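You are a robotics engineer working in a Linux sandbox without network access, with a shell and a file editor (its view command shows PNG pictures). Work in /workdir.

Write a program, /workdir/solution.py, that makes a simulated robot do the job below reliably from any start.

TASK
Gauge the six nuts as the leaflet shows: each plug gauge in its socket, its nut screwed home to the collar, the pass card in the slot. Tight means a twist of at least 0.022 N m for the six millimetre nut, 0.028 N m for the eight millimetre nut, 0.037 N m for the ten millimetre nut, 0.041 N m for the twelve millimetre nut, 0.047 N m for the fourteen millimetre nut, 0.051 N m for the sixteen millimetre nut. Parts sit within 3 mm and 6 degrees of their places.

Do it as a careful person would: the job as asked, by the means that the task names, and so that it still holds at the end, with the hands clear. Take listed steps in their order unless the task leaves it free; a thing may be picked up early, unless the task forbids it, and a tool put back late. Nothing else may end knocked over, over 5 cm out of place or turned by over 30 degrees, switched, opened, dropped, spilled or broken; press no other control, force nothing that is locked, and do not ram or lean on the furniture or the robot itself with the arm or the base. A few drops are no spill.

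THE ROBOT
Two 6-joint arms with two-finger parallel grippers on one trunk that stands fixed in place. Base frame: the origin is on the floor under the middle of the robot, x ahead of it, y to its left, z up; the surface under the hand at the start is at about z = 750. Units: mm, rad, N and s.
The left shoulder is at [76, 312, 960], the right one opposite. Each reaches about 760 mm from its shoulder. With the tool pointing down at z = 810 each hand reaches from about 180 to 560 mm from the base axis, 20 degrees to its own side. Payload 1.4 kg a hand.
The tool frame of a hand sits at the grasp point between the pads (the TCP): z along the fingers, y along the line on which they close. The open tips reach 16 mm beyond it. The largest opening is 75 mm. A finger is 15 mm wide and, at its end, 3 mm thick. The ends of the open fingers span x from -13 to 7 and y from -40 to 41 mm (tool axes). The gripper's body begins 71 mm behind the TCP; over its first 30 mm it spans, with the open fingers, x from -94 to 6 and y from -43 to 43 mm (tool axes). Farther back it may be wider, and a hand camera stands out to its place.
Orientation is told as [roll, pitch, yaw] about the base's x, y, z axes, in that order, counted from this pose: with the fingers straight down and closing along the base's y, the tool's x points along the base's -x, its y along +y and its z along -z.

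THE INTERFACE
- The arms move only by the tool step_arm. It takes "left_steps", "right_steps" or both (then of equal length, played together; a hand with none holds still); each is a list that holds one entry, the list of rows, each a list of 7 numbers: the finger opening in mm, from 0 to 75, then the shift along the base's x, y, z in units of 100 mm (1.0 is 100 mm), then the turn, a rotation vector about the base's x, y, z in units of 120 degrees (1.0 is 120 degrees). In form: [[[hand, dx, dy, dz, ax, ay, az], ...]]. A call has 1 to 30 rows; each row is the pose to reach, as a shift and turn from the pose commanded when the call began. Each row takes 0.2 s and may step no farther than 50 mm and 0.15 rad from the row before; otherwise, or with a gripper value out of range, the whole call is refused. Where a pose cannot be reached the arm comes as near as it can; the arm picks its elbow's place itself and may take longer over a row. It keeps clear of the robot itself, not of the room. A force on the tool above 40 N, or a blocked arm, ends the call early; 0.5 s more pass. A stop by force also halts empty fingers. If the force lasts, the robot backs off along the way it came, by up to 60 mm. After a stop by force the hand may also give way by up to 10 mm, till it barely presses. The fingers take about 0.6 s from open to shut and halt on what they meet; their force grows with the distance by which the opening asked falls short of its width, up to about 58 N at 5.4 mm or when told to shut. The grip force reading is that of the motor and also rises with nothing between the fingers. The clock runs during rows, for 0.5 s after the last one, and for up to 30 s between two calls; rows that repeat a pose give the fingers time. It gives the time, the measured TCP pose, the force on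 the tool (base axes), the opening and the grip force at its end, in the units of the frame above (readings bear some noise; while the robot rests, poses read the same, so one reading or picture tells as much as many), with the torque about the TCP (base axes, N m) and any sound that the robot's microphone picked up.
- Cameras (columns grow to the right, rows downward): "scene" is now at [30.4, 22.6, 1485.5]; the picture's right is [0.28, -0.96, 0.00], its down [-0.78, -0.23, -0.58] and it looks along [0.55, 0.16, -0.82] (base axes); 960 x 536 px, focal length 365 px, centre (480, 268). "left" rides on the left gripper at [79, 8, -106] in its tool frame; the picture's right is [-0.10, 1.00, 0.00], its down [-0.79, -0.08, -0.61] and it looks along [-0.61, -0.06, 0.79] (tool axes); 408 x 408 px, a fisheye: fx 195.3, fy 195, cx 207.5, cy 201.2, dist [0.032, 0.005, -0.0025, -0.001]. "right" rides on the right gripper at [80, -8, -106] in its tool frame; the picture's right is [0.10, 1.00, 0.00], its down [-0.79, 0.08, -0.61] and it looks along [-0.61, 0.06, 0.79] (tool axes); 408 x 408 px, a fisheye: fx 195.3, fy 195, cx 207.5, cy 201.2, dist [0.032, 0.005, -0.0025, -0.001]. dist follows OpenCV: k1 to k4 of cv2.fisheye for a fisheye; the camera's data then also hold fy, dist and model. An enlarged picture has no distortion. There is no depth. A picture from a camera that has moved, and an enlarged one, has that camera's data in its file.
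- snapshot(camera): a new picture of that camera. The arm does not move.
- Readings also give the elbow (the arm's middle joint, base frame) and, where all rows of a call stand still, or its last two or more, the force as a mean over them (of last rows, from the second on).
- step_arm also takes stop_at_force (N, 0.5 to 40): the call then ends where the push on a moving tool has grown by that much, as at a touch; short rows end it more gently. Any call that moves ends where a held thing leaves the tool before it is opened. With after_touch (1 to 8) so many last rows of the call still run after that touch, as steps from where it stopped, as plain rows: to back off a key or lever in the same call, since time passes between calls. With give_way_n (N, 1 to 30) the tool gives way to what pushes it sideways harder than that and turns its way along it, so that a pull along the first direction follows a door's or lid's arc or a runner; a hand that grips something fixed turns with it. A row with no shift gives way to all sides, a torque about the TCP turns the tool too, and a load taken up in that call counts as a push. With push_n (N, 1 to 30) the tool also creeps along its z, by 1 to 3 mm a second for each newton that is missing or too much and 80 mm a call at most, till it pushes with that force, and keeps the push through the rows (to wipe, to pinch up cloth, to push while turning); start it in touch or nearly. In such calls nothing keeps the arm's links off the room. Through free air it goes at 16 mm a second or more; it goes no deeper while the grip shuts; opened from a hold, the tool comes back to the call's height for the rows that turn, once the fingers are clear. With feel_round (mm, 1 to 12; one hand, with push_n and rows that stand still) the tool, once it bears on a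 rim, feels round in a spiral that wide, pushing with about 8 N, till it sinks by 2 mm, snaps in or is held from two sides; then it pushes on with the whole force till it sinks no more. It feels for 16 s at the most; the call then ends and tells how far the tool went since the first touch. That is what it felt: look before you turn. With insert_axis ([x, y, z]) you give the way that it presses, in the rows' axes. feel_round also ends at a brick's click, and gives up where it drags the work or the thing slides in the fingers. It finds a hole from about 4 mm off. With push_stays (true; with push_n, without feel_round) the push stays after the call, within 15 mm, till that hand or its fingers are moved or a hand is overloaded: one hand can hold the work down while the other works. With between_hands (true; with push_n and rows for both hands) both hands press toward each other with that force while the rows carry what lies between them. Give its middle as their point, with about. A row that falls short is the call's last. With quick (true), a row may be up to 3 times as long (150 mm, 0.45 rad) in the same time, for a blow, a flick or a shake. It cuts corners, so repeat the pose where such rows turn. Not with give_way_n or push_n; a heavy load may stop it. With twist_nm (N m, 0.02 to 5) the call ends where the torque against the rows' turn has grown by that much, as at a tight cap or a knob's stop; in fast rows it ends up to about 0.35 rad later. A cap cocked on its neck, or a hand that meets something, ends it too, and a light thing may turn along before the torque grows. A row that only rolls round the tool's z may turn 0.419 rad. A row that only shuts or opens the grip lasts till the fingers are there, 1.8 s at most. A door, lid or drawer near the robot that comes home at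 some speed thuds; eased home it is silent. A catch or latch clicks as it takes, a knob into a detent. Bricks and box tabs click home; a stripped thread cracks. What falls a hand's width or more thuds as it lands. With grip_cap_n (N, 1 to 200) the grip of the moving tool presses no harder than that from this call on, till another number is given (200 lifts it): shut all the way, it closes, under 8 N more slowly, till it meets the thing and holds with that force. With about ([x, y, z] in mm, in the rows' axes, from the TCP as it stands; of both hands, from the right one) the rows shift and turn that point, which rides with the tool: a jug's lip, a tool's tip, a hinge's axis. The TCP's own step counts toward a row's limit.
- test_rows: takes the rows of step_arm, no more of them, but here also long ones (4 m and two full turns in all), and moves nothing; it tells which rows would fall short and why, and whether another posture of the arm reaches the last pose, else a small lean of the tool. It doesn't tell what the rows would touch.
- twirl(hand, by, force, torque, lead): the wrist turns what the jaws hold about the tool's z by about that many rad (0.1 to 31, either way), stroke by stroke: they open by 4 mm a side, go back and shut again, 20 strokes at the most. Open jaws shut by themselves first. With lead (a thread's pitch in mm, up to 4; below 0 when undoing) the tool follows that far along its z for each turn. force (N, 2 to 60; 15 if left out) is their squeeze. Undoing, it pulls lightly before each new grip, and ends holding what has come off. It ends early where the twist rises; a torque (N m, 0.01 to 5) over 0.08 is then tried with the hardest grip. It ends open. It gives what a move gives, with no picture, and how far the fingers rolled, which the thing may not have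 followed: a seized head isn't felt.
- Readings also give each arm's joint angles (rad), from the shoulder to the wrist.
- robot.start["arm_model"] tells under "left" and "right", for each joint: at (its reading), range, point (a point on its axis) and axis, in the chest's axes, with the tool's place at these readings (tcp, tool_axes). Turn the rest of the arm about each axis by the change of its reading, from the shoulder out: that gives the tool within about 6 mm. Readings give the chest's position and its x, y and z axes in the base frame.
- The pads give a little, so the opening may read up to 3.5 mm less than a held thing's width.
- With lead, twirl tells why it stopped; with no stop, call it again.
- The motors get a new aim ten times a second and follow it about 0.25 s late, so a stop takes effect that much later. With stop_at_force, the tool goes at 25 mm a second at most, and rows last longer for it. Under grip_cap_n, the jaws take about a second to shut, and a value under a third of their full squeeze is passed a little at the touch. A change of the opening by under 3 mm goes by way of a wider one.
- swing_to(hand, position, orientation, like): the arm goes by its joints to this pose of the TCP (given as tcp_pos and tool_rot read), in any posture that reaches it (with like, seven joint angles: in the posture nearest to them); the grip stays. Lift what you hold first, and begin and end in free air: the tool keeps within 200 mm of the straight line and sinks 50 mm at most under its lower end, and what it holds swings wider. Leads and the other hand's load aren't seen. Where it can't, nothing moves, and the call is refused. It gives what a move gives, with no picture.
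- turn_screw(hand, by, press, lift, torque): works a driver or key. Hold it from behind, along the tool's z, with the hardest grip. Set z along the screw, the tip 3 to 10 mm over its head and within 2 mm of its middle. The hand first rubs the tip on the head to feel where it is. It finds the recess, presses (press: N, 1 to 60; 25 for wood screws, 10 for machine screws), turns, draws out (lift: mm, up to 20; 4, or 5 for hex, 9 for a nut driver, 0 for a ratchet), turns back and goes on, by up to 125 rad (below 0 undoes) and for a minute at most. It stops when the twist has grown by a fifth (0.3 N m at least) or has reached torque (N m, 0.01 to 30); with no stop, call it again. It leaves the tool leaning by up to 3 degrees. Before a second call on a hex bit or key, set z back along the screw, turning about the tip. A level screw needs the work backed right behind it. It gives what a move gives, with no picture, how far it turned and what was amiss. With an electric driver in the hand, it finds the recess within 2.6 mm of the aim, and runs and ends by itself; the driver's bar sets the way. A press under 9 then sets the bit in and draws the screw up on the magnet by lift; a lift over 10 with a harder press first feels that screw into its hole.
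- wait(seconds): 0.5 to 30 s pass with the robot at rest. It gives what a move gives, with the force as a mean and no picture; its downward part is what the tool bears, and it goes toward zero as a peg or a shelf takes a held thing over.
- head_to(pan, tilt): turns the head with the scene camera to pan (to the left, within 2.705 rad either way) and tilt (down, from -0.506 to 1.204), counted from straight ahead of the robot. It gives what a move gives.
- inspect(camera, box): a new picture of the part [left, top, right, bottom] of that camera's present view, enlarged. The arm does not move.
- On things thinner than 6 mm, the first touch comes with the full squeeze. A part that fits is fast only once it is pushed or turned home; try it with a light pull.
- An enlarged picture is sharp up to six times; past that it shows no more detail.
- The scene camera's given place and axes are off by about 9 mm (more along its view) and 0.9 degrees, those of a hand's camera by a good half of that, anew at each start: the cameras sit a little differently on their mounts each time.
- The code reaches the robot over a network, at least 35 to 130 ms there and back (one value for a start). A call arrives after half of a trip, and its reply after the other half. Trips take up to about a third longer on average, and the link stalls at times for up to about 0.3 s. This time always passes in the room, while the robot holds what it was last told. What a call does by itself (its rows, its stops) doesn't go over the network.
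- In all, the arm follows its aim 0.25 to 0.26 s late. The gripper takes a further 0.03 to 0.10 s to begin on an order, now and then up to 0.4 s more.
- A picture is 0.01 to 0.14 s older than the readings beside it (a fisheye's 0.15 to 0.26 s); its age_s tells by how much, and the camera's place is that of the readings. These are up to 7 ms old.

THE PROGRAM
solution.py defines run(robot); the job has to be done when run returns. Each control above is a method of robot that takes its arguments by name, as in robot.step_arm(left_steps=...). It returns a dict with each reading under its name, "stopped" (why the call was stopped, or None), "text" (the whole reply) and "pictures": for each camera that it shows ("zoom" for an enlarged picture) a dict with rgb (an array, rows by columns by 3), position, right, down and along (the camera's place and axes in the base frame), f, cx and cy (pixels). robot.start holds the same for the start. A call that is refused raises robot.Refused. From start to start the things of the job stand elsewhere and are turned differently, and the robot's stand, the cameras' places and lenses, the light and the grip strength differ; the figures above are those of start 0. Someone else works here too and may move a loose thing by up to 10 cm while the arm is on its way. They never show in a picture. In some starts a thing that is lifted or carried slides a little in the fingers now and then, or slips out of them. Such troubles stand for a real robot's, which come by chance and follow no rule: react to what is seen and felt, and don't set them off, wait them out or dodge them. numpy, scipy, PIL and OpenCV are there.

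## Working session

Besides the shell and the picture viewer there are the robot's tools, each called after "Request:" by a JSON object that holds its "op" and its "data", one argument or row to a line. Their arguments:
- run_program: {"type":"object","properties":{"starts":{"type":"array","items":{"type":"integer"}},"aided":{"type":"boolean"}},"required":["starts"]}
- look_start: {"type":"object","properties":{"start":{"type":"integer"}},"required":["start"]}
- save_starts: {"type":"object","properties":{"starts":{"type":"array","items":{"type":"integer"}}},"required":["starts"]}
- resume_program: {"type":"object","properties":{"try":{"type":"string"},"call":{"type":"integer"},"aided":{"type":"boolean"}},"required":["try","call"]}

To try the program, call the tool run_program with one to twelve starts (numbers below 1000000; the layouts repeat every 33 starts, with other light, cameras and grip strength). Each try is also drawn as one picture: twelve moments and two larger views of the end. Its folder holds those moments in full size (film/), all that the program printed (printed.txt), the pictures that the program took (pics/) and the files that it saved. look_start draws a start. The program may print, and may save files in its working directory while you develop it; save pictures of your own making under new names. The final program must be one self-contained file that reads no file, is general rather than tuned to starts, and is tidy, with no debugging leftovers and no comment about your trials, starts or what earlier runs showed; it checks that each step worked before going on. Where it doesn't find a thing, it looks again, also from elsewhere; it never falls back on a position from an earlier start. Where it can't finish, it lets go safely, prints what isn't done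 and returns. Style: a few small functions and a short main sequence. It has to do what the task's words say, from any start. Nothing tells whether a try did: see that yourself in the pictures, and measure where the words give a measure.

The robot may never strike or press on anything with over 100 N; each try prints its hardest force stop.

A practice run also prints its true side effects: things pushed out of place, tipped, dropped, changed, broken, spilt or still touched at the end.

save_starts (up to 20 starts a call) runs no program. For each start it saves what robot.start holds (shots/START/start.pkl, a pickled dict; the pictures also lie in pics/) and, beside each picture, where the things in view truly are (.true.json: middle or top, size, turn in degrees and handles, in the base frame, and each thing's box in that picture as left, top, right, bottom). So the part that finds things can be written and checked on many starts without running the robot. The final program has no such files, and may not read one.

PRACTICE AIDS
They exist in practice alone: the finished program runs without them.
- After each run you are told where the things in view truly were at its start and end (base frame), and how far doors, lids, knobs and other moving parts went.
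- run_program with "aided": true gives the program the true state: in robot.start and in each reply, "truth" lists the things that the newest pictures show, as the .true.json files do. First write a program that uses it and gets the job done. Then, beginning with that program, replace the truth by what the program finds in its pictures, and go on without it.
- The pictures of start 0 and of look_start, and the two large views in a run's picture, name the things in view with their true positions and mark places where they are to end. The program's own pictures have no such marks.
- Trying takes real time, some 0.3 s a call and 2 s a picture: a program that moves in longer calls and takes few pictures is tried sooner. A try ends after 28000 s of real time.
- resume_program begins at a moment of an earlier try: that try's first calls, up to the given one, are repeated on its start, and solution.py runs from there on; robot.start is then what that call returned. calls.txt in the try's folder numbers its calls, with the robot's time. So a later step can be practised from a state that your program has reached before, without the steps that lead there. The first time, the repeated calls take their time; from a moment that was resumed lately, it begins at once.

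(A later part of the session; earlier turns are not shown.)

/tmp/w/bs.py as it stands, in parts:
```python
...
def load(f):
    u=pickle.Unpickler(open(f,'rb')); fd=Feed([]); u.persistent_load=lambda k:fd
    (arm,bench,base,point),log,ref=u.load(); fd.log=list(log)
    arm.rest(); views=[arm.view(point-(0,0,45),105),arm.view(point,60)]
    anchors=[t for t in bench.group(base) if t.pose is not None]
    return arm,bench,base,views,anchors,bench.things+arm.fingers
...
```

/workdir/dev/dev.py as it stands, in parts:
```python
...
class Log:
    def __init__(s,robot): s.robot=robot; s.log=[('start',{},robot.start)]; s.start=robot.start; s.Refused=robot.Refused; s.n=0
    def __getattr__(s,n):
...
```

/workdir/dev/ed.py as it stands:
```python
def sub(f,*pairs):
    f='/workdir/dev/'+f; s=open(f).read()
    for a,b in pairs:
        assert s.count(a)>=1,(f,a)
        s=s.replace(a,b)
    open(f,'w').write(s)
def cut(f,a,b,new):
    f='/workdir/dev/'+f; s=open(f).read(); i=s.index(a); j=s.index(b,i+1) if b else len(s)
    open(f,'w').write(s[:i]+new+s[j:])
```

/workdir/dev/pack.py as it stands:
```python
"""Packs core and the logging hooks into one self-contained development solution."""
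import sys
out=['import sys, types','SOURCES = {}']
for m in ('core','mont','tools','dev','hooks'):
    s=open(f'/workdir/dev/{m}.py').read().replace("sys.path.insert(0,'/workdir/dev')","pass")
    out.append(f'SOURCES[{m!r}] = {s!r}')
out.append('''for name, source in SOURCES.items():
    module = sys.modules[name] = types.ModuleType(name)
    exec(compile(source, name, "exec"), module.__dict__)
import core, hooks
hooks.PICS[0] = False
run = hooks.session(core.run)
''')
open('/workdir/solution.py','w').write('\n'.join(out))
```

Request:
{"op": "run_program", "data": {
  "starts": [12,13,14,15,16,17,18,19,20,21,22]
}}

```text
start 12: the program ran to its end; ended at 59 s after 30 calls; force stops 0; side effects: none; picture: runs/024_start12/film.png
truly, at the start (base frame, mm): white plug gauge middle [453.0, 205.0, 793.0], turned -65.0 degrees; yellow plug gauge middle [354.0, 158.0, 794.0], turned -65.0 degrees; red plug gauge middle [404.0, 182.0, 795.0], turned -65.0 degrees; green plug gauge middle [430.0, 256.0, 795.0], turned -65.0 degrees; blue plug gauge middle [330.0, 209.0, 796.0], turned -65.0 degrees; purple plug gauge middle [380.0, 232.0, 796.0], turned -65.0 degrees; green pass card middle [295.0, 162.0, 787.0], turned -65.0 degrees; six millimetre nut middle [346.0, -244.0, 762.0], turned 67.0 degrees; eight millimetre nut middle [411.0, -208.0, 765.0], turned 68.0 degrees; ten millimetre nut middle [464.0, -243.0, 768.0], turned -107.0 degrees; twelve millimetre nut middle [359.0, -211.0, 771.0], turned -107.0 degrees; fourteen millimetre nut middle [396.0, -277.0, 774.0], turned -107.0 degrees; sixteen millimetre nut middle [449.0, -293.0, 777.0], turned -107.0 degrees; first off tray middle [404.0, -252.0, 758.0], turned -107.0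 degrees; wooden gauge holder middle [369.0, 197.0, 763.0], turned -65.0 degrees; leaflet middle [667.0, -151.0, 883.0], turned -92.0 degrees
truly, at the end (base frame, mm): white plug gauge middle [453.0, 205.0, 793.0], turned -65.0 degrees; yellow plug gauge middle [354.0, 158.0, 794.0], turned -65.0 degrees; red plug gauge middle [404.0, 182.0, 795.0], turned -65.0 degrees; green plug gauge middle [430.0, 256.0, 795.0], turned -65.0 degrees; blue plug gauge middle [330.0, 209.0, 796.0], turned -65.0 degrees; purple plug gauge middle [380.0, 232.0, 796.0], turned -65.0 degrees; green pass card middle [295.0, 162.0, 787.0], turned -65.0 degrees; six millimetre nut middle [346.0, -244.0, 762.0], turned 67.0 degrees; eight millimetre nut middle [411.0, -208.0, 765.0], turned 68.0 degrees; ten millimetre nut middle [464.0, -243.0, 768.0], turned -107.0 degrees; twelve millimetre nut middle [359.0, -211.0, 771.0], turned -107.0 degrees; fourteen millimetre nut middle [396.0, -277.0, 774.0], turned -107.0 degrees; sixteen millimetre nut middle [449.0, -293.0, 777.0], turned -107.0 degrees; wooden gauge holder middle [369.0, 197.0, 763.0], turned -65.0 degrees; small open cardboard box middle [453.0, -593.0, 867.0], turned 90.0 degrees; first off tray middle [404.0, -252.0, 758.0], turned -107.0 degrees
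EXC 30 TypeError("'function' object is not iterable")
calls 30 real 76

start 13: the program ran to its end; ended at 55 s after 30 calls; force stops 0; side effects: none; picture: runs/024_start13/film.png
truly, at the start (base frame, mm): white plug gauge middle [518.0, 252.0, 793.0], turned -60.0 degrees; yellow plug gauge middle [423.0, 197.0, 794.0], turned -60.0 degrees; red plug gauge middle [471.0, 225.0, 795.0], turned -60.0 degrees; green plug gauge middle [490.0, 301.0, 795.0], turned -60.0 degrees; blue plug gauge middle [395.0, 245.0, 796.0], turned -60.0 degrees; purple plug gauge middle [442.0, 273.0, 796.0], turned -60.0 degrees; green pass card middle [364.0, 195.0, 787.0], turned -60.0 degrees; six millimetre nut middle [410.0, -239.0, 762.0], turned -112.0 degrees; eight millimetre nut middle [496.0, -241.0, 765.0], turned -150.0 degrees; ten millimetre nut middle [531.0, -233.0, 768.0], turned -112.0 degrees; twelve millimetre nut middle [430.0, -191.0, 771.0], turned -112.0 degrees; fourteen millimetre nut middle [446.0, -253.0, 774.0], turned 170.0 degrees; sixteen millimetre nut middle [501.0, -288.0, 777.0], turned 141.0 degrees; small open cardboard box middle [503.0, -543.0, 867.0], turned 90.0 degrees; first off tray middle [471.0, -236.0, 758.0], turned -112.0 degrees; wooden gauge holder middle [435.0, 236.0, 763.0], turned -60.0 degrees
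truly, at the end (base frame, mm): white plug gauge middle [518.0, 252.0, 793.0], turned -60.0 degrees; yellow plug gauge middle [423.0, 197.0, 794.0], turned -60.0 degrees; red plug gauge middle [471.0, 225.0, 795.0], turned -60.0 degrees; green plug gauge middle [490.0, 301.0, 795.0], turned -60.0 degrees; blue plug gauge middle [395.0, 245.0, 796.0], turned -60.0 degrees; purple plug gauge middle [442.0, 273.0, 796.0], turned -60.0 degrees; green pass card middle [364.0, 195.0, 787.0], turned -60.0 degrees; six millimetre nut middle [410.0, -239.0, 762.0], turned -112.0 degrees; eight millimetre nut middle [496.0, -241.0, 765.0], turned -150.0 degrees; ten millimetre nut middle [531.0, -233.0, 768.0], turned -112.0 degrees; twelve millimetre nut middle [430.0, -191.0, 771.0], turned -112.0 degrees; fourteen millimetre nut middle [446.0, -253.0, 774.0], turned 170.0 degrees; sixteen millimetre nut middle [501.0, -288.0, 777.0], turned 141.0 degrees; wooden gauge holder middle [435.0, 236.0, 763.0], turned -60.0 degrees; small open cardboard box middle [503.0, -543.0, 867.0], turned 90.0 degrees; leaflet middle [719.0, 31.0, 883.0], turned -93.0 degrees
EXC 30 TypeError("'function' object is not iterable")
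calls 30 real 70

start 14: the program ran to its end; ended at 62 s after 30 calls; force stops 0; side effects: none; picture: runs/024_start14/film.png
truly, at the start (base frame, mm): white plug gauge middle [524.0, 204.0, 793.0], turned -74.0 degrees; yellow plug gauge middle [418.0, 173.0, 794.0], turned -74.0 degrees; red plug gauge middle [471.0, 188.0, 795.0], turned -74.0 degrees; green plug gauge middle [508.0, 257.0, 795.0], turned -74.0 degrees; blue plug gauge middle [402.0, 226.0, 796.0], turned -74.0 degrees; purple plug gauge middle [455.0, 242.0, 796.0], turned -74.0 degrees; green pass card middle [360.0, 185.0, 787.0], turned -74.0 degrees; eight millimetre nut middle [543.0, -345.0, 765.0], turned 58.0 degrees; ten millimetre nut middle [525.0, -295.0, 768.0], turned -159.0 degrees; twelve millimetre nut middle [444.0, -262.0, 771.0], turned -122.0 degrees; fourteen millimetre nut middle [463.0, -335.0, 774.0], turned -122.0 degrees; sixteen millimetre nut middle [480.0, -282.0, 777.0], turned 109.0 degrees; first off tray middle [477.0, -313.0, 758.0], turned -122.0 degrees; wooden gauge holder middle [439.0, 208.0, 763.0], turned -74.0 degrees
truly, at the end (base frame, mm): white plug gauge middle [524.0, 204.0, 793.0], turned -74.0 degrees; yellow plug gauge middle [418.0, 173.0, 794.0], turned -74.0 degrees; red plug gauge middle [471.0, 188.0, 795.0], turned -74.0 degrees; green plug gauge middle [508.0, 257.0, 795.0], turned -74.0 degrees; blue plug gauge middle [402.0, 226.0, 796.0], turned -74.0 degrees; purple plug gauge middle [455.0, 242.0, 796.0], turned -74.0 degrees; green pass card middle [360.0, 185.0, 787.0], turned -74.0 degrees; eight millimetre nut middle [543.0, -345.0, 765.0], turned 58.0 degrees; ten millimetre nut middle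 [525.0, -295.0, 768.0], turned -159.0 degrees; twelve millimetre nut middle [444.0, -262.0, 771.0], turned -122.0 degrees; fourteen millimetre nut middle [463.0, -335.0, 774.0], turned -122.0 degrees; sixteen millimetre nut middle [480.0, -282.0, 777.0], turned 109.0 degrees; wooden gauge holder middle [439.0, 208.0, 763.0], turned -74.0 degrees; small open cardboard box middle [553.0, -593.0, 867.0], turned 90.0 degrees; first off tray middle [477.0, -313.0, 758.0], turned -122.0 degrees; leaflet middle [748.0, -47.0, 883.0], turned -85.0 degrees
EXC 30 TypeError("'function' object is not iterable")
calls 30 real 79

start 15: the program ran to its end; ended at 59 s after 32 calls; force stops 0; side effects: none; picture: runs/024_start15/film.png
truly, at the start (base frame, mm): white plug gauge middle [536.0, 39.0, 793.0], turned -75.0 degrees; yellow plug gauge middle [430.0, 10.0, 794.0], turned -75.0 degrees; red plug gauge middle [483.0, 24.0, 795.0], turned -75.0 degrees; green plug gauge middle [522.0, 93.0, 795.0], turned -75.0 degrees; blue plug gauge middle [416.0, 64.0, 796.0], turned -75.0 degrees; purple plug gauge middle [469.0, 79.0, 796.0], turned -75.0 degrees; green pass card middle [373.0, 24.0, 787.0], turned -75.0 degrees; six millimetre nut middle [407.0, -426.0, 762.0], turned -46.0 degrees; eight millimetre nut middle [507.0, -410.0, 765.0], turned 61.0 degrees; ten millimetre nut middle [544.0, -416.0, 768.0], turned -118.0 degrees; twelve millimetre nut middle [447.0, -364.0, 771.0], turned -118.0 degrees; fourteen millimetre nut middle [462.0, -412.0, 774.0], turned 61.0 degrees; sixteen millimetre nut middle [519.0, -462.0, 777.0], turned -118.0 degrees; first off tray middle [483.0, -413.0, 758.0], turned -118.0 degrees; small open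 cardboard box middle [553.0, -693.0, 867.0], turned 90.0 degrees; wooden gauge holder middle [452.0, 45.0, 763.0], turned -75.0 degrees
truly, at the end (base frame, mm): white plug gauge middle [536.0, 39.0, 793.0], turned -75.0 degrees; yellow plug gauge middle [430.0, 10.0, 794.0], turned -75.0 degrees; red plug gauge middle [483.0, 24.0, 795.0], turned -75.0 degrees; green plug gauge middle [522.0, 93.0, 795.0], turned -75.0 degrees; blue plug gauge middle [416.0, 64.0, 796.0], turned -75.0 degrees; purple plug gauge middle [469.0, 79.0, 796.0], turned -75.0 degrees; green pass card middle [373.0, 24.0, 787.0], turned -75.0 degrees; six millimetre nut middle [407.0, -426.0, 762.0], turned -46.0 degrees; eight millimetre nut middle [507.0, -410.0, 765.0], turned 61.0 degrees; ten millimetre nut middle [544.0, -416.0, 768.0], turned -118.0 degrees; twelve millimetre nut middle [447.0, -364.0, 771.0], turned -118.0 degrees; fourteen millimetre nut middle [462.0, -412.0, 774.0], turned 61.0 degrees; sixteen millimetre nut middle [519.0, -462.0, 777.0], turned -118.0 degrees; wooden gauge holder middle [452.0, 45.0, 763.0], turned -75.0 degrees; leaflet middle [763.0, -121.0, 883.0], turned -90.0 degrees
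EXC 32 TypeError("'function' object is not iterable")
calls 32 real 66

start 16: the program ran to its end; ended at 63 s after 31 calls; force stops 0; side effects: none; picture: runs/024_start16/film.png
truly, at the start (base frame, mm): white plug gauge middle [541.0, 127.0, 793.0], turned -107.0 degrees; yellow plug gauge middle [436.0, 159.0, 794.0], turned -107.0 degrees; red plug gauge middle [488.0, 143.0, 795.0], turned -107.0 degrees; green plug gauge middle [557.0, 181.0, 795.0], turned -107.0 degrees; blue plug gauge middle [452.0, 213.0, 796.0], turned -107.0 degrees; purple plug gauge middle [505.0, 197.0, 796.0], turned -107.0 degrees; green pass card middle [394.0, 201.0, 787.0], turned -107.0 degrees; six millimetre nut middle [375.0, -368.0, 762.0], turned 13.0 degrees; eight millimetre nut middle [420.0, -321.0, 765.0], turned -82.0 degrees; ten millimetre nut middle [492.0, -312.0, 768.0], turned 8.0 degrees; twelve millimetre nut middle [380.0, -318.0, 771.0], turned 64.0 degrees; fourteen millimetre nut middle [418.0, -388.0, 774.0], turned -27.0 degrees; sixteen millimetre nut middle [482.0, -364.0, 777.0], turned -82.0 degrees; first off tray middle [423.0, -347.0, 758.0], turned -82.0 degrees; wooden gauge holder middle [473.0, 177.0, 763.0], turned -107.0 degrees
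truly, at the end (base frame, mm): white plug gauge middle [541.0, 127.0, 793.0], turned -107.0 degrees; yellow plug gauge middle [436.0, 159.0, 794.0], turned -107.0 degrees; red plug gauge middle [488.0, 143.0, 795.0], turned -107.0 degrees; green plug gauge middle [557.0, 181.0, 795.0], turned -107.0 degrees; blue plug gauge middle [452.0, 213.0, 796.0], turned -107.0 degrees; purple plug gauge middle [505.0, 197.0, 796.0], turned -107.0 degrees; green pass card middle [394.0, 201.0, 787.0], turned -107.0 degrees; six millimetre nut middle [375.0, -368.0, 762.0], turned 13.0 degrees; eight millimetre nut middle [420.0, -321.0, 765.0], turned -82.0 degrees; ten millimetre nut middle [492.0, -312.0, 768.0], turned 8.0 degrees; twelve millimetre nut middle [380.0, -318.0, 771.0], turned 64.0 degrees; fourteen millimetre nut middle [418.0, -388.0, 774.0], turned -27.0 degrees; sixteen millimetre nut middle [482.0, -364.0, 777.0], turned -82.0 degrees; wooden gauge holder middle [473.0, 177.0, 763.0], turned -107.0 degrees; leaflet middle [776.0, -18.0, 883.0], turned -93.0 degrees; parts scoop middle [850.0, 380.0, 771.0], turned 90.0 degrees
EXC 31 TypeError("'function' object is not iterable")
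calls 31 real 76

start 17: the program ran to its end; ended at 61 s after 31 calls; force stops 0; side effects: none; picture: runs/024_start17/film.png
truly, at the start (base frame, mm): white plug gauge middle [573.0, 78.0, 793.0], turned -123.0 degrees; yellow plug gauge middle [481.0, 139.0, 794.0], turned -123.0 degrees; red plug gauge middle [527.0, 109.0, 795.0], turned -123.0 degrees; green plug gauge middle [604.0, 125.0, 795.0], turned -123.0 degrees; blue plug gauge middle [512.0, 186.0, 796.0], turned -123.0 degrees; purple plug gauge middle [558.0, 155.0, 796.0], turned -123.0 degrees; green pass card middle [453.0, 191.0, 787.0], turned -123.0 degrees; six millimetre nut middle [458.0, -402.0, 762.0], turned 20.0 degrees; eight millimetre nut middle [484.0, -349.0, 765.0], turned -33.0 degrees; ten millimetre nut middle [533.0, -290.0, 768.0], turned -57.0 degrees; twelve millimetre nut middle [441.0, -351.0, 771.0], turned -57.0 degrees; fourteen millimetre nut middle [509.0, -385.0, 774.0], turned -168.0 degrees; sixteen millimetre nut middle [572.0, -328.0, 777.0], turned -95.0 degrees; first off tray middle [501.0, -342.0, 758.0], turned -57.0 degrees; wooden gauge holder middle [522.0, 146.0, 763.0], turned -123.0 degrees
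truly, at the end (base frame, mm): white plug gauge middle [573.0, 78.0, 793.0], turned -123.0 degrees; yellow plug gauge middle [481.0, 139.0, 794.0], turned -123.0 degrees; red plug gauge middle [527.0, 109.0, 795.0], turned -123.0 degrees; green plug gauge middle [604.0, 125.0, 795.0], turned -123.0 degrees; blue plug gauge middle [512.0, 186.0, 796.0], turned -123.0 degrees; purple plug gauge middle [558.0, 155.0, 796.0], turned -123.0 degrees; green pass card middle [453.0, 191.0, 787.0], turned -123.0 degrees; six millimetre nut middle [458.0, -402.0, 762.0], turned 20.0 degrees; eight millimetre nut middle [484.0, -349.0, 765.0], turned -33.0 degrees; ten millimetre nut middle [533.0, -290.0, 768.0], turned -57.0 degrees; twelve millimetre nut middle [441.0, -351.0, 771.0], turned -57.0 degrees; fourteen millimetre nut middle [509.0, -385.0, 774.0], turned -168.0 degrees; sixteen millimetre nut middle [572.0, -328.0, 777.0], turned -95.0 degrees; wooden gauge holder middle [522.0, 146.0, 763.0], turned -123.0 degrees; parts scoop middle [850.0, 380.0, 771.0], turned 90.0 degrees; leaflet middle [788.0, -177.0, 883.0], turned -91.0 degrees
EXC 31 TypeError("'function' object is not iterable")
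calls 31 real 68

start 18: the program ran to its end; ended at 62 s after 32 calls; force stops 0; side effects: none; picture: runs/024_start18/film.png
truly, at the start (base frame, mm): white plug gauge middle [512.0, 149.0, 793.0], turned -80.0 degrees; yellow plug gauge middle [404.0, 130.0, 794.0], turned -80.0 degrees; red plug gauge middle [458.0, 140.0, 795.0], turned -80.0 degrees; green plug gauge middle [503.0, 204.0, 795.0], turned -80.0 degrees; blue plug gauge middle [394.0, 185.0, 796.0], turned -80.0 degrees; purple plug gauge middle [448.0, 195.0, 796.0], turned -80.0 degrees; green pass card middle [348.0, 149.0, 787.0], turned -80.0 degrees; six millimetre nut middle [391.0, -352.0, 762.0], turned -14.0 degrees; eight millimetre nut middle [408.0, -262.0, 765.0], turned 171.0 degrees; ten millimetre nut middle [478.0, -269.0, 768.0], turned -81.0 degrees; twelve millimetre nut middle [370.0, -286.0, 771.0], turned -81.0 degrees; fourteen millimetre nut middle [445.0, -338.0, 774.0], turned -65.0 degrees; sixteen millimetre nut middle [486.0, -321.0, 777.0], turned -81.0 degrees; first off tray middle [428.0, -303.0, 758.0], turned -81.0 degrees; wooden gauge holder middle [429.0, 163.0, 763.0], turned -80.0 degrees
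truly, at the end (base frame, mm): white plug gauge middle [512.0, 149.0, 793.0], turned -80.0 degrees; yellow plug gauge middle [404.0, 130.0, 794.0], turned -80.0 degrees; red plug gauge middle [458.0, 140.0, 795.0], turned -80.0 degrees; green plug gauge middle [503.0, 204.0, 795.0], turned -80.0 degrees; blue plug gauge middle [394.0, 185.0, 796.0], turned -80.0 degrees; purple plug gauge middle [448.0, 195.0, 796.0], turned -80.0 degrees; green pass card middle [348.0, 149.0, 787.0], turned -80.0 degrees; six millimetre nut middle [391.0, -352.0, 762.0], turned -14.0 degrees; eight millimetre nut middle [408.0, -262.0, 765.0], turned 171.0 degrees; ten millimetre nut middle [478.0, -269.0, 768.0], turned -81.0 degrees; twelve millimetre nut middle [370.0, -286.0, 771.0], turned -81.0 degrees; fourteen millimetre nut middle [445.0, -338.0, 774.0], turned -65.0 degrees; sixteen millimetre nut middle [486.0, -321.0, 777.0], turned -81.0 degrees; wooden gauge holder middle [429.0, 163.0, 763.0], turned -80.0 degrees; small open cardboard box middle [503.0, -643.0, 867.0], turned 90.0 degrees; first off tray middle [428.0, -303.0, 758.0], turned -81.0 degrees
EXC 32 TypeError("'function' object is not iterable")
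calls 32 real 74

start 19: the program ran to its end; ended at 58 s after 28 calls; force stops 0; side effects: none; picture: runs/024_start19/film.png
truly, at the start (base frame, mm): white plug gauge middle [548.0, 206.0, 793.0], turned -77.0 degrees; yellow plug gauge middle [441.0, 180.0, 794.0], turned -77.0 degrees; red plug gauge middle [494.0, 193.0, 795.0], turned -77.0 degrees; green plug gauge middle [535.0, 260.0, 795.0], turned -77.0 degrees; blue plug gauge middle [428.0, 235.0, 796.0], turned -77.0 degrees; purple plug gauge middle [481.0, 248.0, 796.0], turned -77.0 degrees; green pass card middle [383.0, 196.0, 787.0], turned -77.0 degrees; six millimetre nut middle [452.0, -208.0, 762.0], turned 122.0 degrees; eight millimetre nut middle [431.0, -225.0, 765.0], turned -145.0 degrees; ten millimetre nut middle [488.0, -216.0, 768.0], turned -67.0 degrees; twelve millimetre nut middle [380.0, -279.0, 771.0], turned 128.0 degrees; fourteen millimetre nut middle [457.0, -285.0, 774.0], turned -67.0 degrees; sixteen millimetre nut middle [508.0, -264.0, 777.0], turned -67.0 degrees; wooden gauge holder middle [463.0, 215.0, 763.0], turned -77.0 degrees; first off tray middle [447.0, -261.0, 758.0], turned -67.0 degrees; leaflet middle [720.0, 5.0, 883.0], turned -89.0 degrees
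truly, at the end (base frame, mm): white plug gauge middle [548.0, 206.0, 793.0], turned -77.0 degrees; yellow plug gauge middle [441.0, 180.0, 794.0], turned -77.0 degrees; red plug gauge middle [494.0, 193.0, 795.0], turned -77.0 degrees; green plug gauge middle [535.0, 260.0, 795.0], turned -77.0 degrees; blue plug gauge middle [428.0, 235.0, 796.0], turned -77.0 degrees; purple plug gauge middle [481.0, 248.0, 796.0], turned -77.0 degrees; green pass card middle [383.0, 196.0, 787.0], turned -77.0 degrees; six millimetre nut middle [452.0, -208.0, 762.0], turned 122.0 degrees; eight millimetre nut middle [431.0, -225.0, 765.0], turned -145.0 degrees; ten millimetre nut middle [488.0, -216.0, 768.0], turned -67.0 degrees; twelve millimetre nut middle [380.0, -279.0, 771.0], turned 128.0 degrees; fourteen millimetre nut middle [457.0, -285.0, 774.0], turned -67.0 degrees; sixteen millimetre nut middle [508.0, -264.0, 777.0], turned -67.0 degrees; wooden gauge holder middle [463.0, 215.0, 763.0], turned -77.0 degrees; leaflet middle [720.0, 5.0, 883.0], turned -89.0 degrees; small open cardboard box middle [503.0, -543.0, 867.0], turned 90.0 degrees
EXC 28 TypeError("'function' object is not iterable")
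calls 28 real 70

start 20: the program ran to its end; ended at 54 s after 29 calls; force stops 0; side effects: none; picture: runs/024_start20/film.png
truly, at the start (base frame, mm): white plug gauge middle [440.0, 203.0, 793.0], turned -65.0 degrees; yellow plug gauge middle [340.0, 158.0, 794.0], turned -65.0 degrees; red plug gauge middle [390.0, 181.0, 795.0], turned -65.0 degrees; green plug gauge middle [417.0, 254.0, 795.0], turned -65.0 degrees; blue plug gauge middle [317.0, 209.0, 796.0], turned -65.0 degrees; purple plug gauge middle [367.0, 231.0, 796.0], turned -65.0 degrees; green pass card middle [281.0, 162.0, 787.0], turned -65.0 degrees; six millimetre nut middle [460.0, -253.0, 762.0], turned -63.0 degrees; eight millimetre nut middle [399.0, -204.0, 765.0], turned -118.0 degrees; ten millimetre nut middle [423.0, -208.0, 768.0], turned -144.0 degrees; twelve millimetre nut middle [350.0, -178.0, 771.0], turned -118.0 degrees; fourteen millimetre nut middle [365.0, -237.0, 774.0], turned -44.0 degrees; sixteen millimetre nut middle [423.0, -276.0, 777.0], turned -118.0 degrees; first off tray middle [387.0, -227.0, 758.0], turned -118.0 degrees; wooden gauge holder middle [356.0, 196.0, 763.0], turned -65.0 degrees; leaflet middle [658.0, -87.0, 883.0], turned -83.0 degrees
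truly, at the end (base frame, mm): white plug gauge middle [440.0, 203.0, 793.0], turned -65.0 degrees; yellow plug gauge middle [340.0, 158.0, 794.0], turned -65.0 degrees; red plug gauge middle [390.0, 181.0, 795.0], turned -65.0 degrees; green plug gauge middle [417.0, 254.0, 795.0], turned -65.0 degrees; blue plug gauge middle [317.0, 209.0, 796.0], turned -65.0 degrees; purple plug gauge middle [367.0, 231.0, 796.0], turned -65.0 degrees; green pass card middle [281.0, 162.0, 787.0], turned -65.0 degrees; six millimetre nut middle [460.0, -253.0, 762.0], turned -63.0 degrees; eight millimetre nut middle [399.0, -204.0, 765.0], turned -118.0 degrees; ten millimetre nut middle [423.0, -208.0, 768.0], turned -144.0 degrees; twelve millimetre nut middle [350.0, -178.0, 771.0], turned -118.0 degrees; fourteen millimetre nut middle [365.0, -237.0, 774.0], turned -44.0 degrees; sixteen millimetre nut middle [423.0, -276.0, 777.0], turned -118.0 degrees; wooden gauge holder middle [356.0, 196.0, 763.0], turned -65.0 degrees; small open cardboard box middle [453.0, -543.0, 867.0], turned 90.0 degrees; first off tray middle [387.0, -227.0, 758.0], turned -118.0 degrees
EXC 29 TypeError("'function' object is not iterable")
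calls 29 real 67

start 21: the program ran to its end; ended at 63 s after 34 calls; force stops 0; side effects: none; picture: runs/024_start21/film.png
truly, at the start (base frame, mm): white plug gauge middle [477.0, 64.0, 793.0], turned -101.0 degrees; yellow plug gauge middle [369.0, 86.0, 794.0], turned -101.0 degrees; red plug gauge middle [423.0, 75.0, 795.0], turned -101.0 degrees; green plug gauge middle [488.0, 119.0, 795.0], turned -101.0 degrees; blue plug gauge middle [380.0, 140.0, 796.0], turned -101.0 degrees; purple plug gauge middle [434.0, 130.0, 796.0], turned -101.0 degrees; green pass card middle [323.0, 123.0, 787.0], turned -101.0 degrees; six millimetre nut middle [339.0, -454.0, 762.0], turned -70.0 degrees; eight millimetre nut middle [373.0, -386.0, 765.0], turned -70.0 degrees; ten millimetre nut middle [424.0, -367.0, 768.0], turned -70.0 degrees; twelve millimetre nut middle [321.0, -405.0, 771.0], turned -70.0 degrees; fourteen millimetre nut middle [376.0, -427.0, 774.0], turned -92.0 degrees; sixteen millimetre nut middle [443.0, -427.0, 777.0], turned 172.0 degrees; first off tray middle [382.0, -410.0, 758.0], turned -70.0 degrees; leaflet middle [652.0, -64.0, 883.0], turned -86.0 degrees; wooden gauge holder middle [404.0, 107.0, 763.0], turned -101.0 degrees
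truly, at the end (base frame, mm): white plug gauge middle [477.0, 64.0, 793.0], turned -101.0 degrees; yellow plug gauge middle [369.0, 86.0, 794.0], turned -101.0 degrees; red plug gauge middle [423.0, 75.0, 795.0], turned -101.0 degrees; green plug gauge middle [488.0, 119.0, 795.0], turned -101.0 degrees; blue plug gauge middle [380.0, 140.0, 796.0], turned -101.0 degrees; purple plug gauge middle [434.0, 130.0, 796.0], turned -101.0 degrees; green pass card middle [323.0, 123.0, 787.0], turned -101.0 degrees; six millimetre nut middle [339.0, -454.0, 762.0], turned -70.0 degrees; eight millimetre nut middle [373.0, -386.0, 765.0], turned -70.0 degrees; ten millimetre nut middle [424.0, -367.0, 768.0], turned -70.0 degrees; twelve millimetre nut middle [321.0, -405.0, 771.0], turned -70.0 degrees; fourteen millimetre nut middle [376.0, -427.0, 774.0], turned -92.0 degrees; sixteen millimetre nut middle [443.0, -427.0, 777.0], turned 172.0 degrees; wooden gauge holder middle [404.0, 107.0, 763.0], turned -101.0 degrees; leaflet middle [652.0, -64.0, 883.0], turned -86.0 degrees; parts scoop middle [800.0, 330.0, 771.0], turned 90.0 degrees
EXC 34 TypeError("'function' object is not iterable")
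calls 34 real 75

start 22: the program ran to its end; ended at 58 s after 28 calls; force stops 0; side effects: none; picture: runs/024_start22/film.png
truly, at the start (base frame, mm): white plug gauge middle [515.0, 182.0, 793.0], turned -93.0 degrees; yellow plug gauge middle [405.0, 188.0, 794.0], turned -93.0 degrees; red plug gauge middle [460.0, 185.0, 795.0], turned -93.0 degrees; green plug gauge middle [518.0, 238.0, 795.0], turned -93.0 degrees; blue plug gauge middle [408.0, 244.0, 796.0], turned -93.0 degrees; purple plug gauge middle [463.0, 241.0, 796.0], turned -93.0 degrees; green pass card middle [355.0, 218.0, 787.0], turned -93.0 degrees; six millimetre nut middle [417.0, -237.0, 762.0], turned 99.0 degrees; eight millimetre nut middle [396.0, -211.0, 765.0], turned 68.0 degrees; ten millimetre nut middle [327.0, -253.0, 768.0], turned -73.0 degrees; twelve millimetre nut middle [469.0, -245.0, 771.0], turned -146.0 degrees; fourteen millimetre nut middle [358.0, -204.0, 774.0], turned 164.0 degrees; sixteen millimetre nut middle [370.0, -278.0, 777.0], turned -133.0 degrees; wooden gauge holder middle [437.0, 214.0, 763.0], turned -93.0 degrees; first off tray middle [407.0, -250.0, 758.0], turned -111.0 degrees; leaflet middle [729.0, -61.0, 883.0], turned -85.0 degrees
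truly, at the end (base frame, mm): white plug gauge middle [515.0, 182.0, 793.0], turned -93.0 degrees; yellow plug gauge middle [405.0, 188.0, 794.0], turned -93.0 degrees; red plug gauge middle [460.0, 185.0, 795.0], turned -93.0 degrees; green plug gauge middle [518.0, 238.0, 795.0], turned -93.0 degrees; blue plug gauge middle [408.0, 244.0, 796.0], turned -93.0 degrees; purple plug gauge middle [463.0, 241.0, 796.0], turned -93.0 degrees; green pass card middle [355.0, 218.0, 787.0], turned -93.0 degrees; six millimetre nut middle [417.0, -237.0, 762.0], turned 99.0 degrees; eight millimetre nut middle [396.0, -211.0, 765.0], turned 68.0 degrees; ten millimetre nut middle [327.0, -253.0, 768.0], turned -73.0 degrees; twelve millimetre nut middle [469.0, -245.0, 771.0], turned -146.0 degrees; fourteen millimetre nut middle [358.0, -204.0, 774.0], turned 164.0 degrees; sixteen millimetre nut middle [370.0, -278.0, 777.0], turned -133.0 degrees; wooden gauge holder middle [437.0, 214.0, 763.0], turned -93.0 degrees; small open cardboard box middle [503.0, -593.0, 867.0], turned 90.0 degrees; first off tray middle [407.0, -250.0, 758.0], turned -111.0 degrees
EXC 28 TypeError("'function' object is not iterable")
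calls 28 real 72
```

```bash
cd /workdir; tail -25 runs/024_start12/dbg.txt
```

```text
19   sight l fixture [-13.7 2.3 1.2 0.3 -3.7 -0.6] q0.89 n596
24   sight r fixture [-6.7 -13.9 7.8 -0.3 2.5 -0.0] q0.96 n603
26 PLAN M16 gauge left lean 28 h 52 calls 1 t 37.9
30   sight l holder [-1.3 -0.9 -2.1 0.4 -0.0 -0.0] q0.96 n299
30 Traceback (most recent call last):
  File "hooks", line 67, in run
  File "core", line 1329, in run
  File "hooks", line 23, in g
  File "hooks", line 63, in _
  File "core", line 1306, in persist
  File "core", line 1267, in seat_gauge
  File "core", line 1260, in fetch
  File "core", line 1007, in approach
  File "hooks", line 23, in g
  File "hooks", line 39, in _
  File "hooks", line 16, in tru
TypeError: 'function' object is not iterable
```

```bash
cd /workdir/dev; python3 - <<'E'
from ed import *
sub('dev.py',("s.Refused=robot.Refused; s.n=0","s.Refused=robot.Refused; s.n=0; s.truth=[]"))
E
python3 pack.py; cd /tmp/w && cat > rp.py <<'E'
import runpy,pickle
d=runpy.run_path('/workdir/solution.py')
L=pickle.load(open('/workdir/runs/024_start12/log.pkl','rb'))
class R:
    class Refused(Exception): pass
    start=L[0][2]; n=0
    def __getattr__(s,name):
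        def f(**k):
            R.n+=1; assert L[R.n][0]==name; return L[R.n][2]
        return f
d['run'](R())
E
python3 rp.py; tail -22 dbg.txt | cut -c1-160 | head -8; grep -n "truth" /workdir/dev/hooks.py | cut -c1-150
```

```text
EXC 31 IndexError('list index out of range')
calls 31 real 12
30   sight l holder [-1.3 -0.9 -2.1 0.4 -0.0 -0.0] q0.96 n299
30     refit M16 gauge q0.87 [-0.0 -0.1 0.0 -0.1 0.1 -0.8] at [395.8 232.8 796.0] 
31 Traceback (most recent call last):
  File "hooks", line 67, in run
  File "core", line 1329, in run
  File "hooks", line 23, in g
  File "hooks", line 63, in _
  File "core", line 1306, in persist
16:    for t in getattr(RB[0],'truth',[]):
79:            if r.get('truth'): s.truth=r['truth']
81:        if n=='truth': return []
103:        say('WITHDRAW',[(t['name'][:9],t['centre'],t['yaw'],t.get('tilt')) for t in getattr(RB[0],'truth',[])])
```

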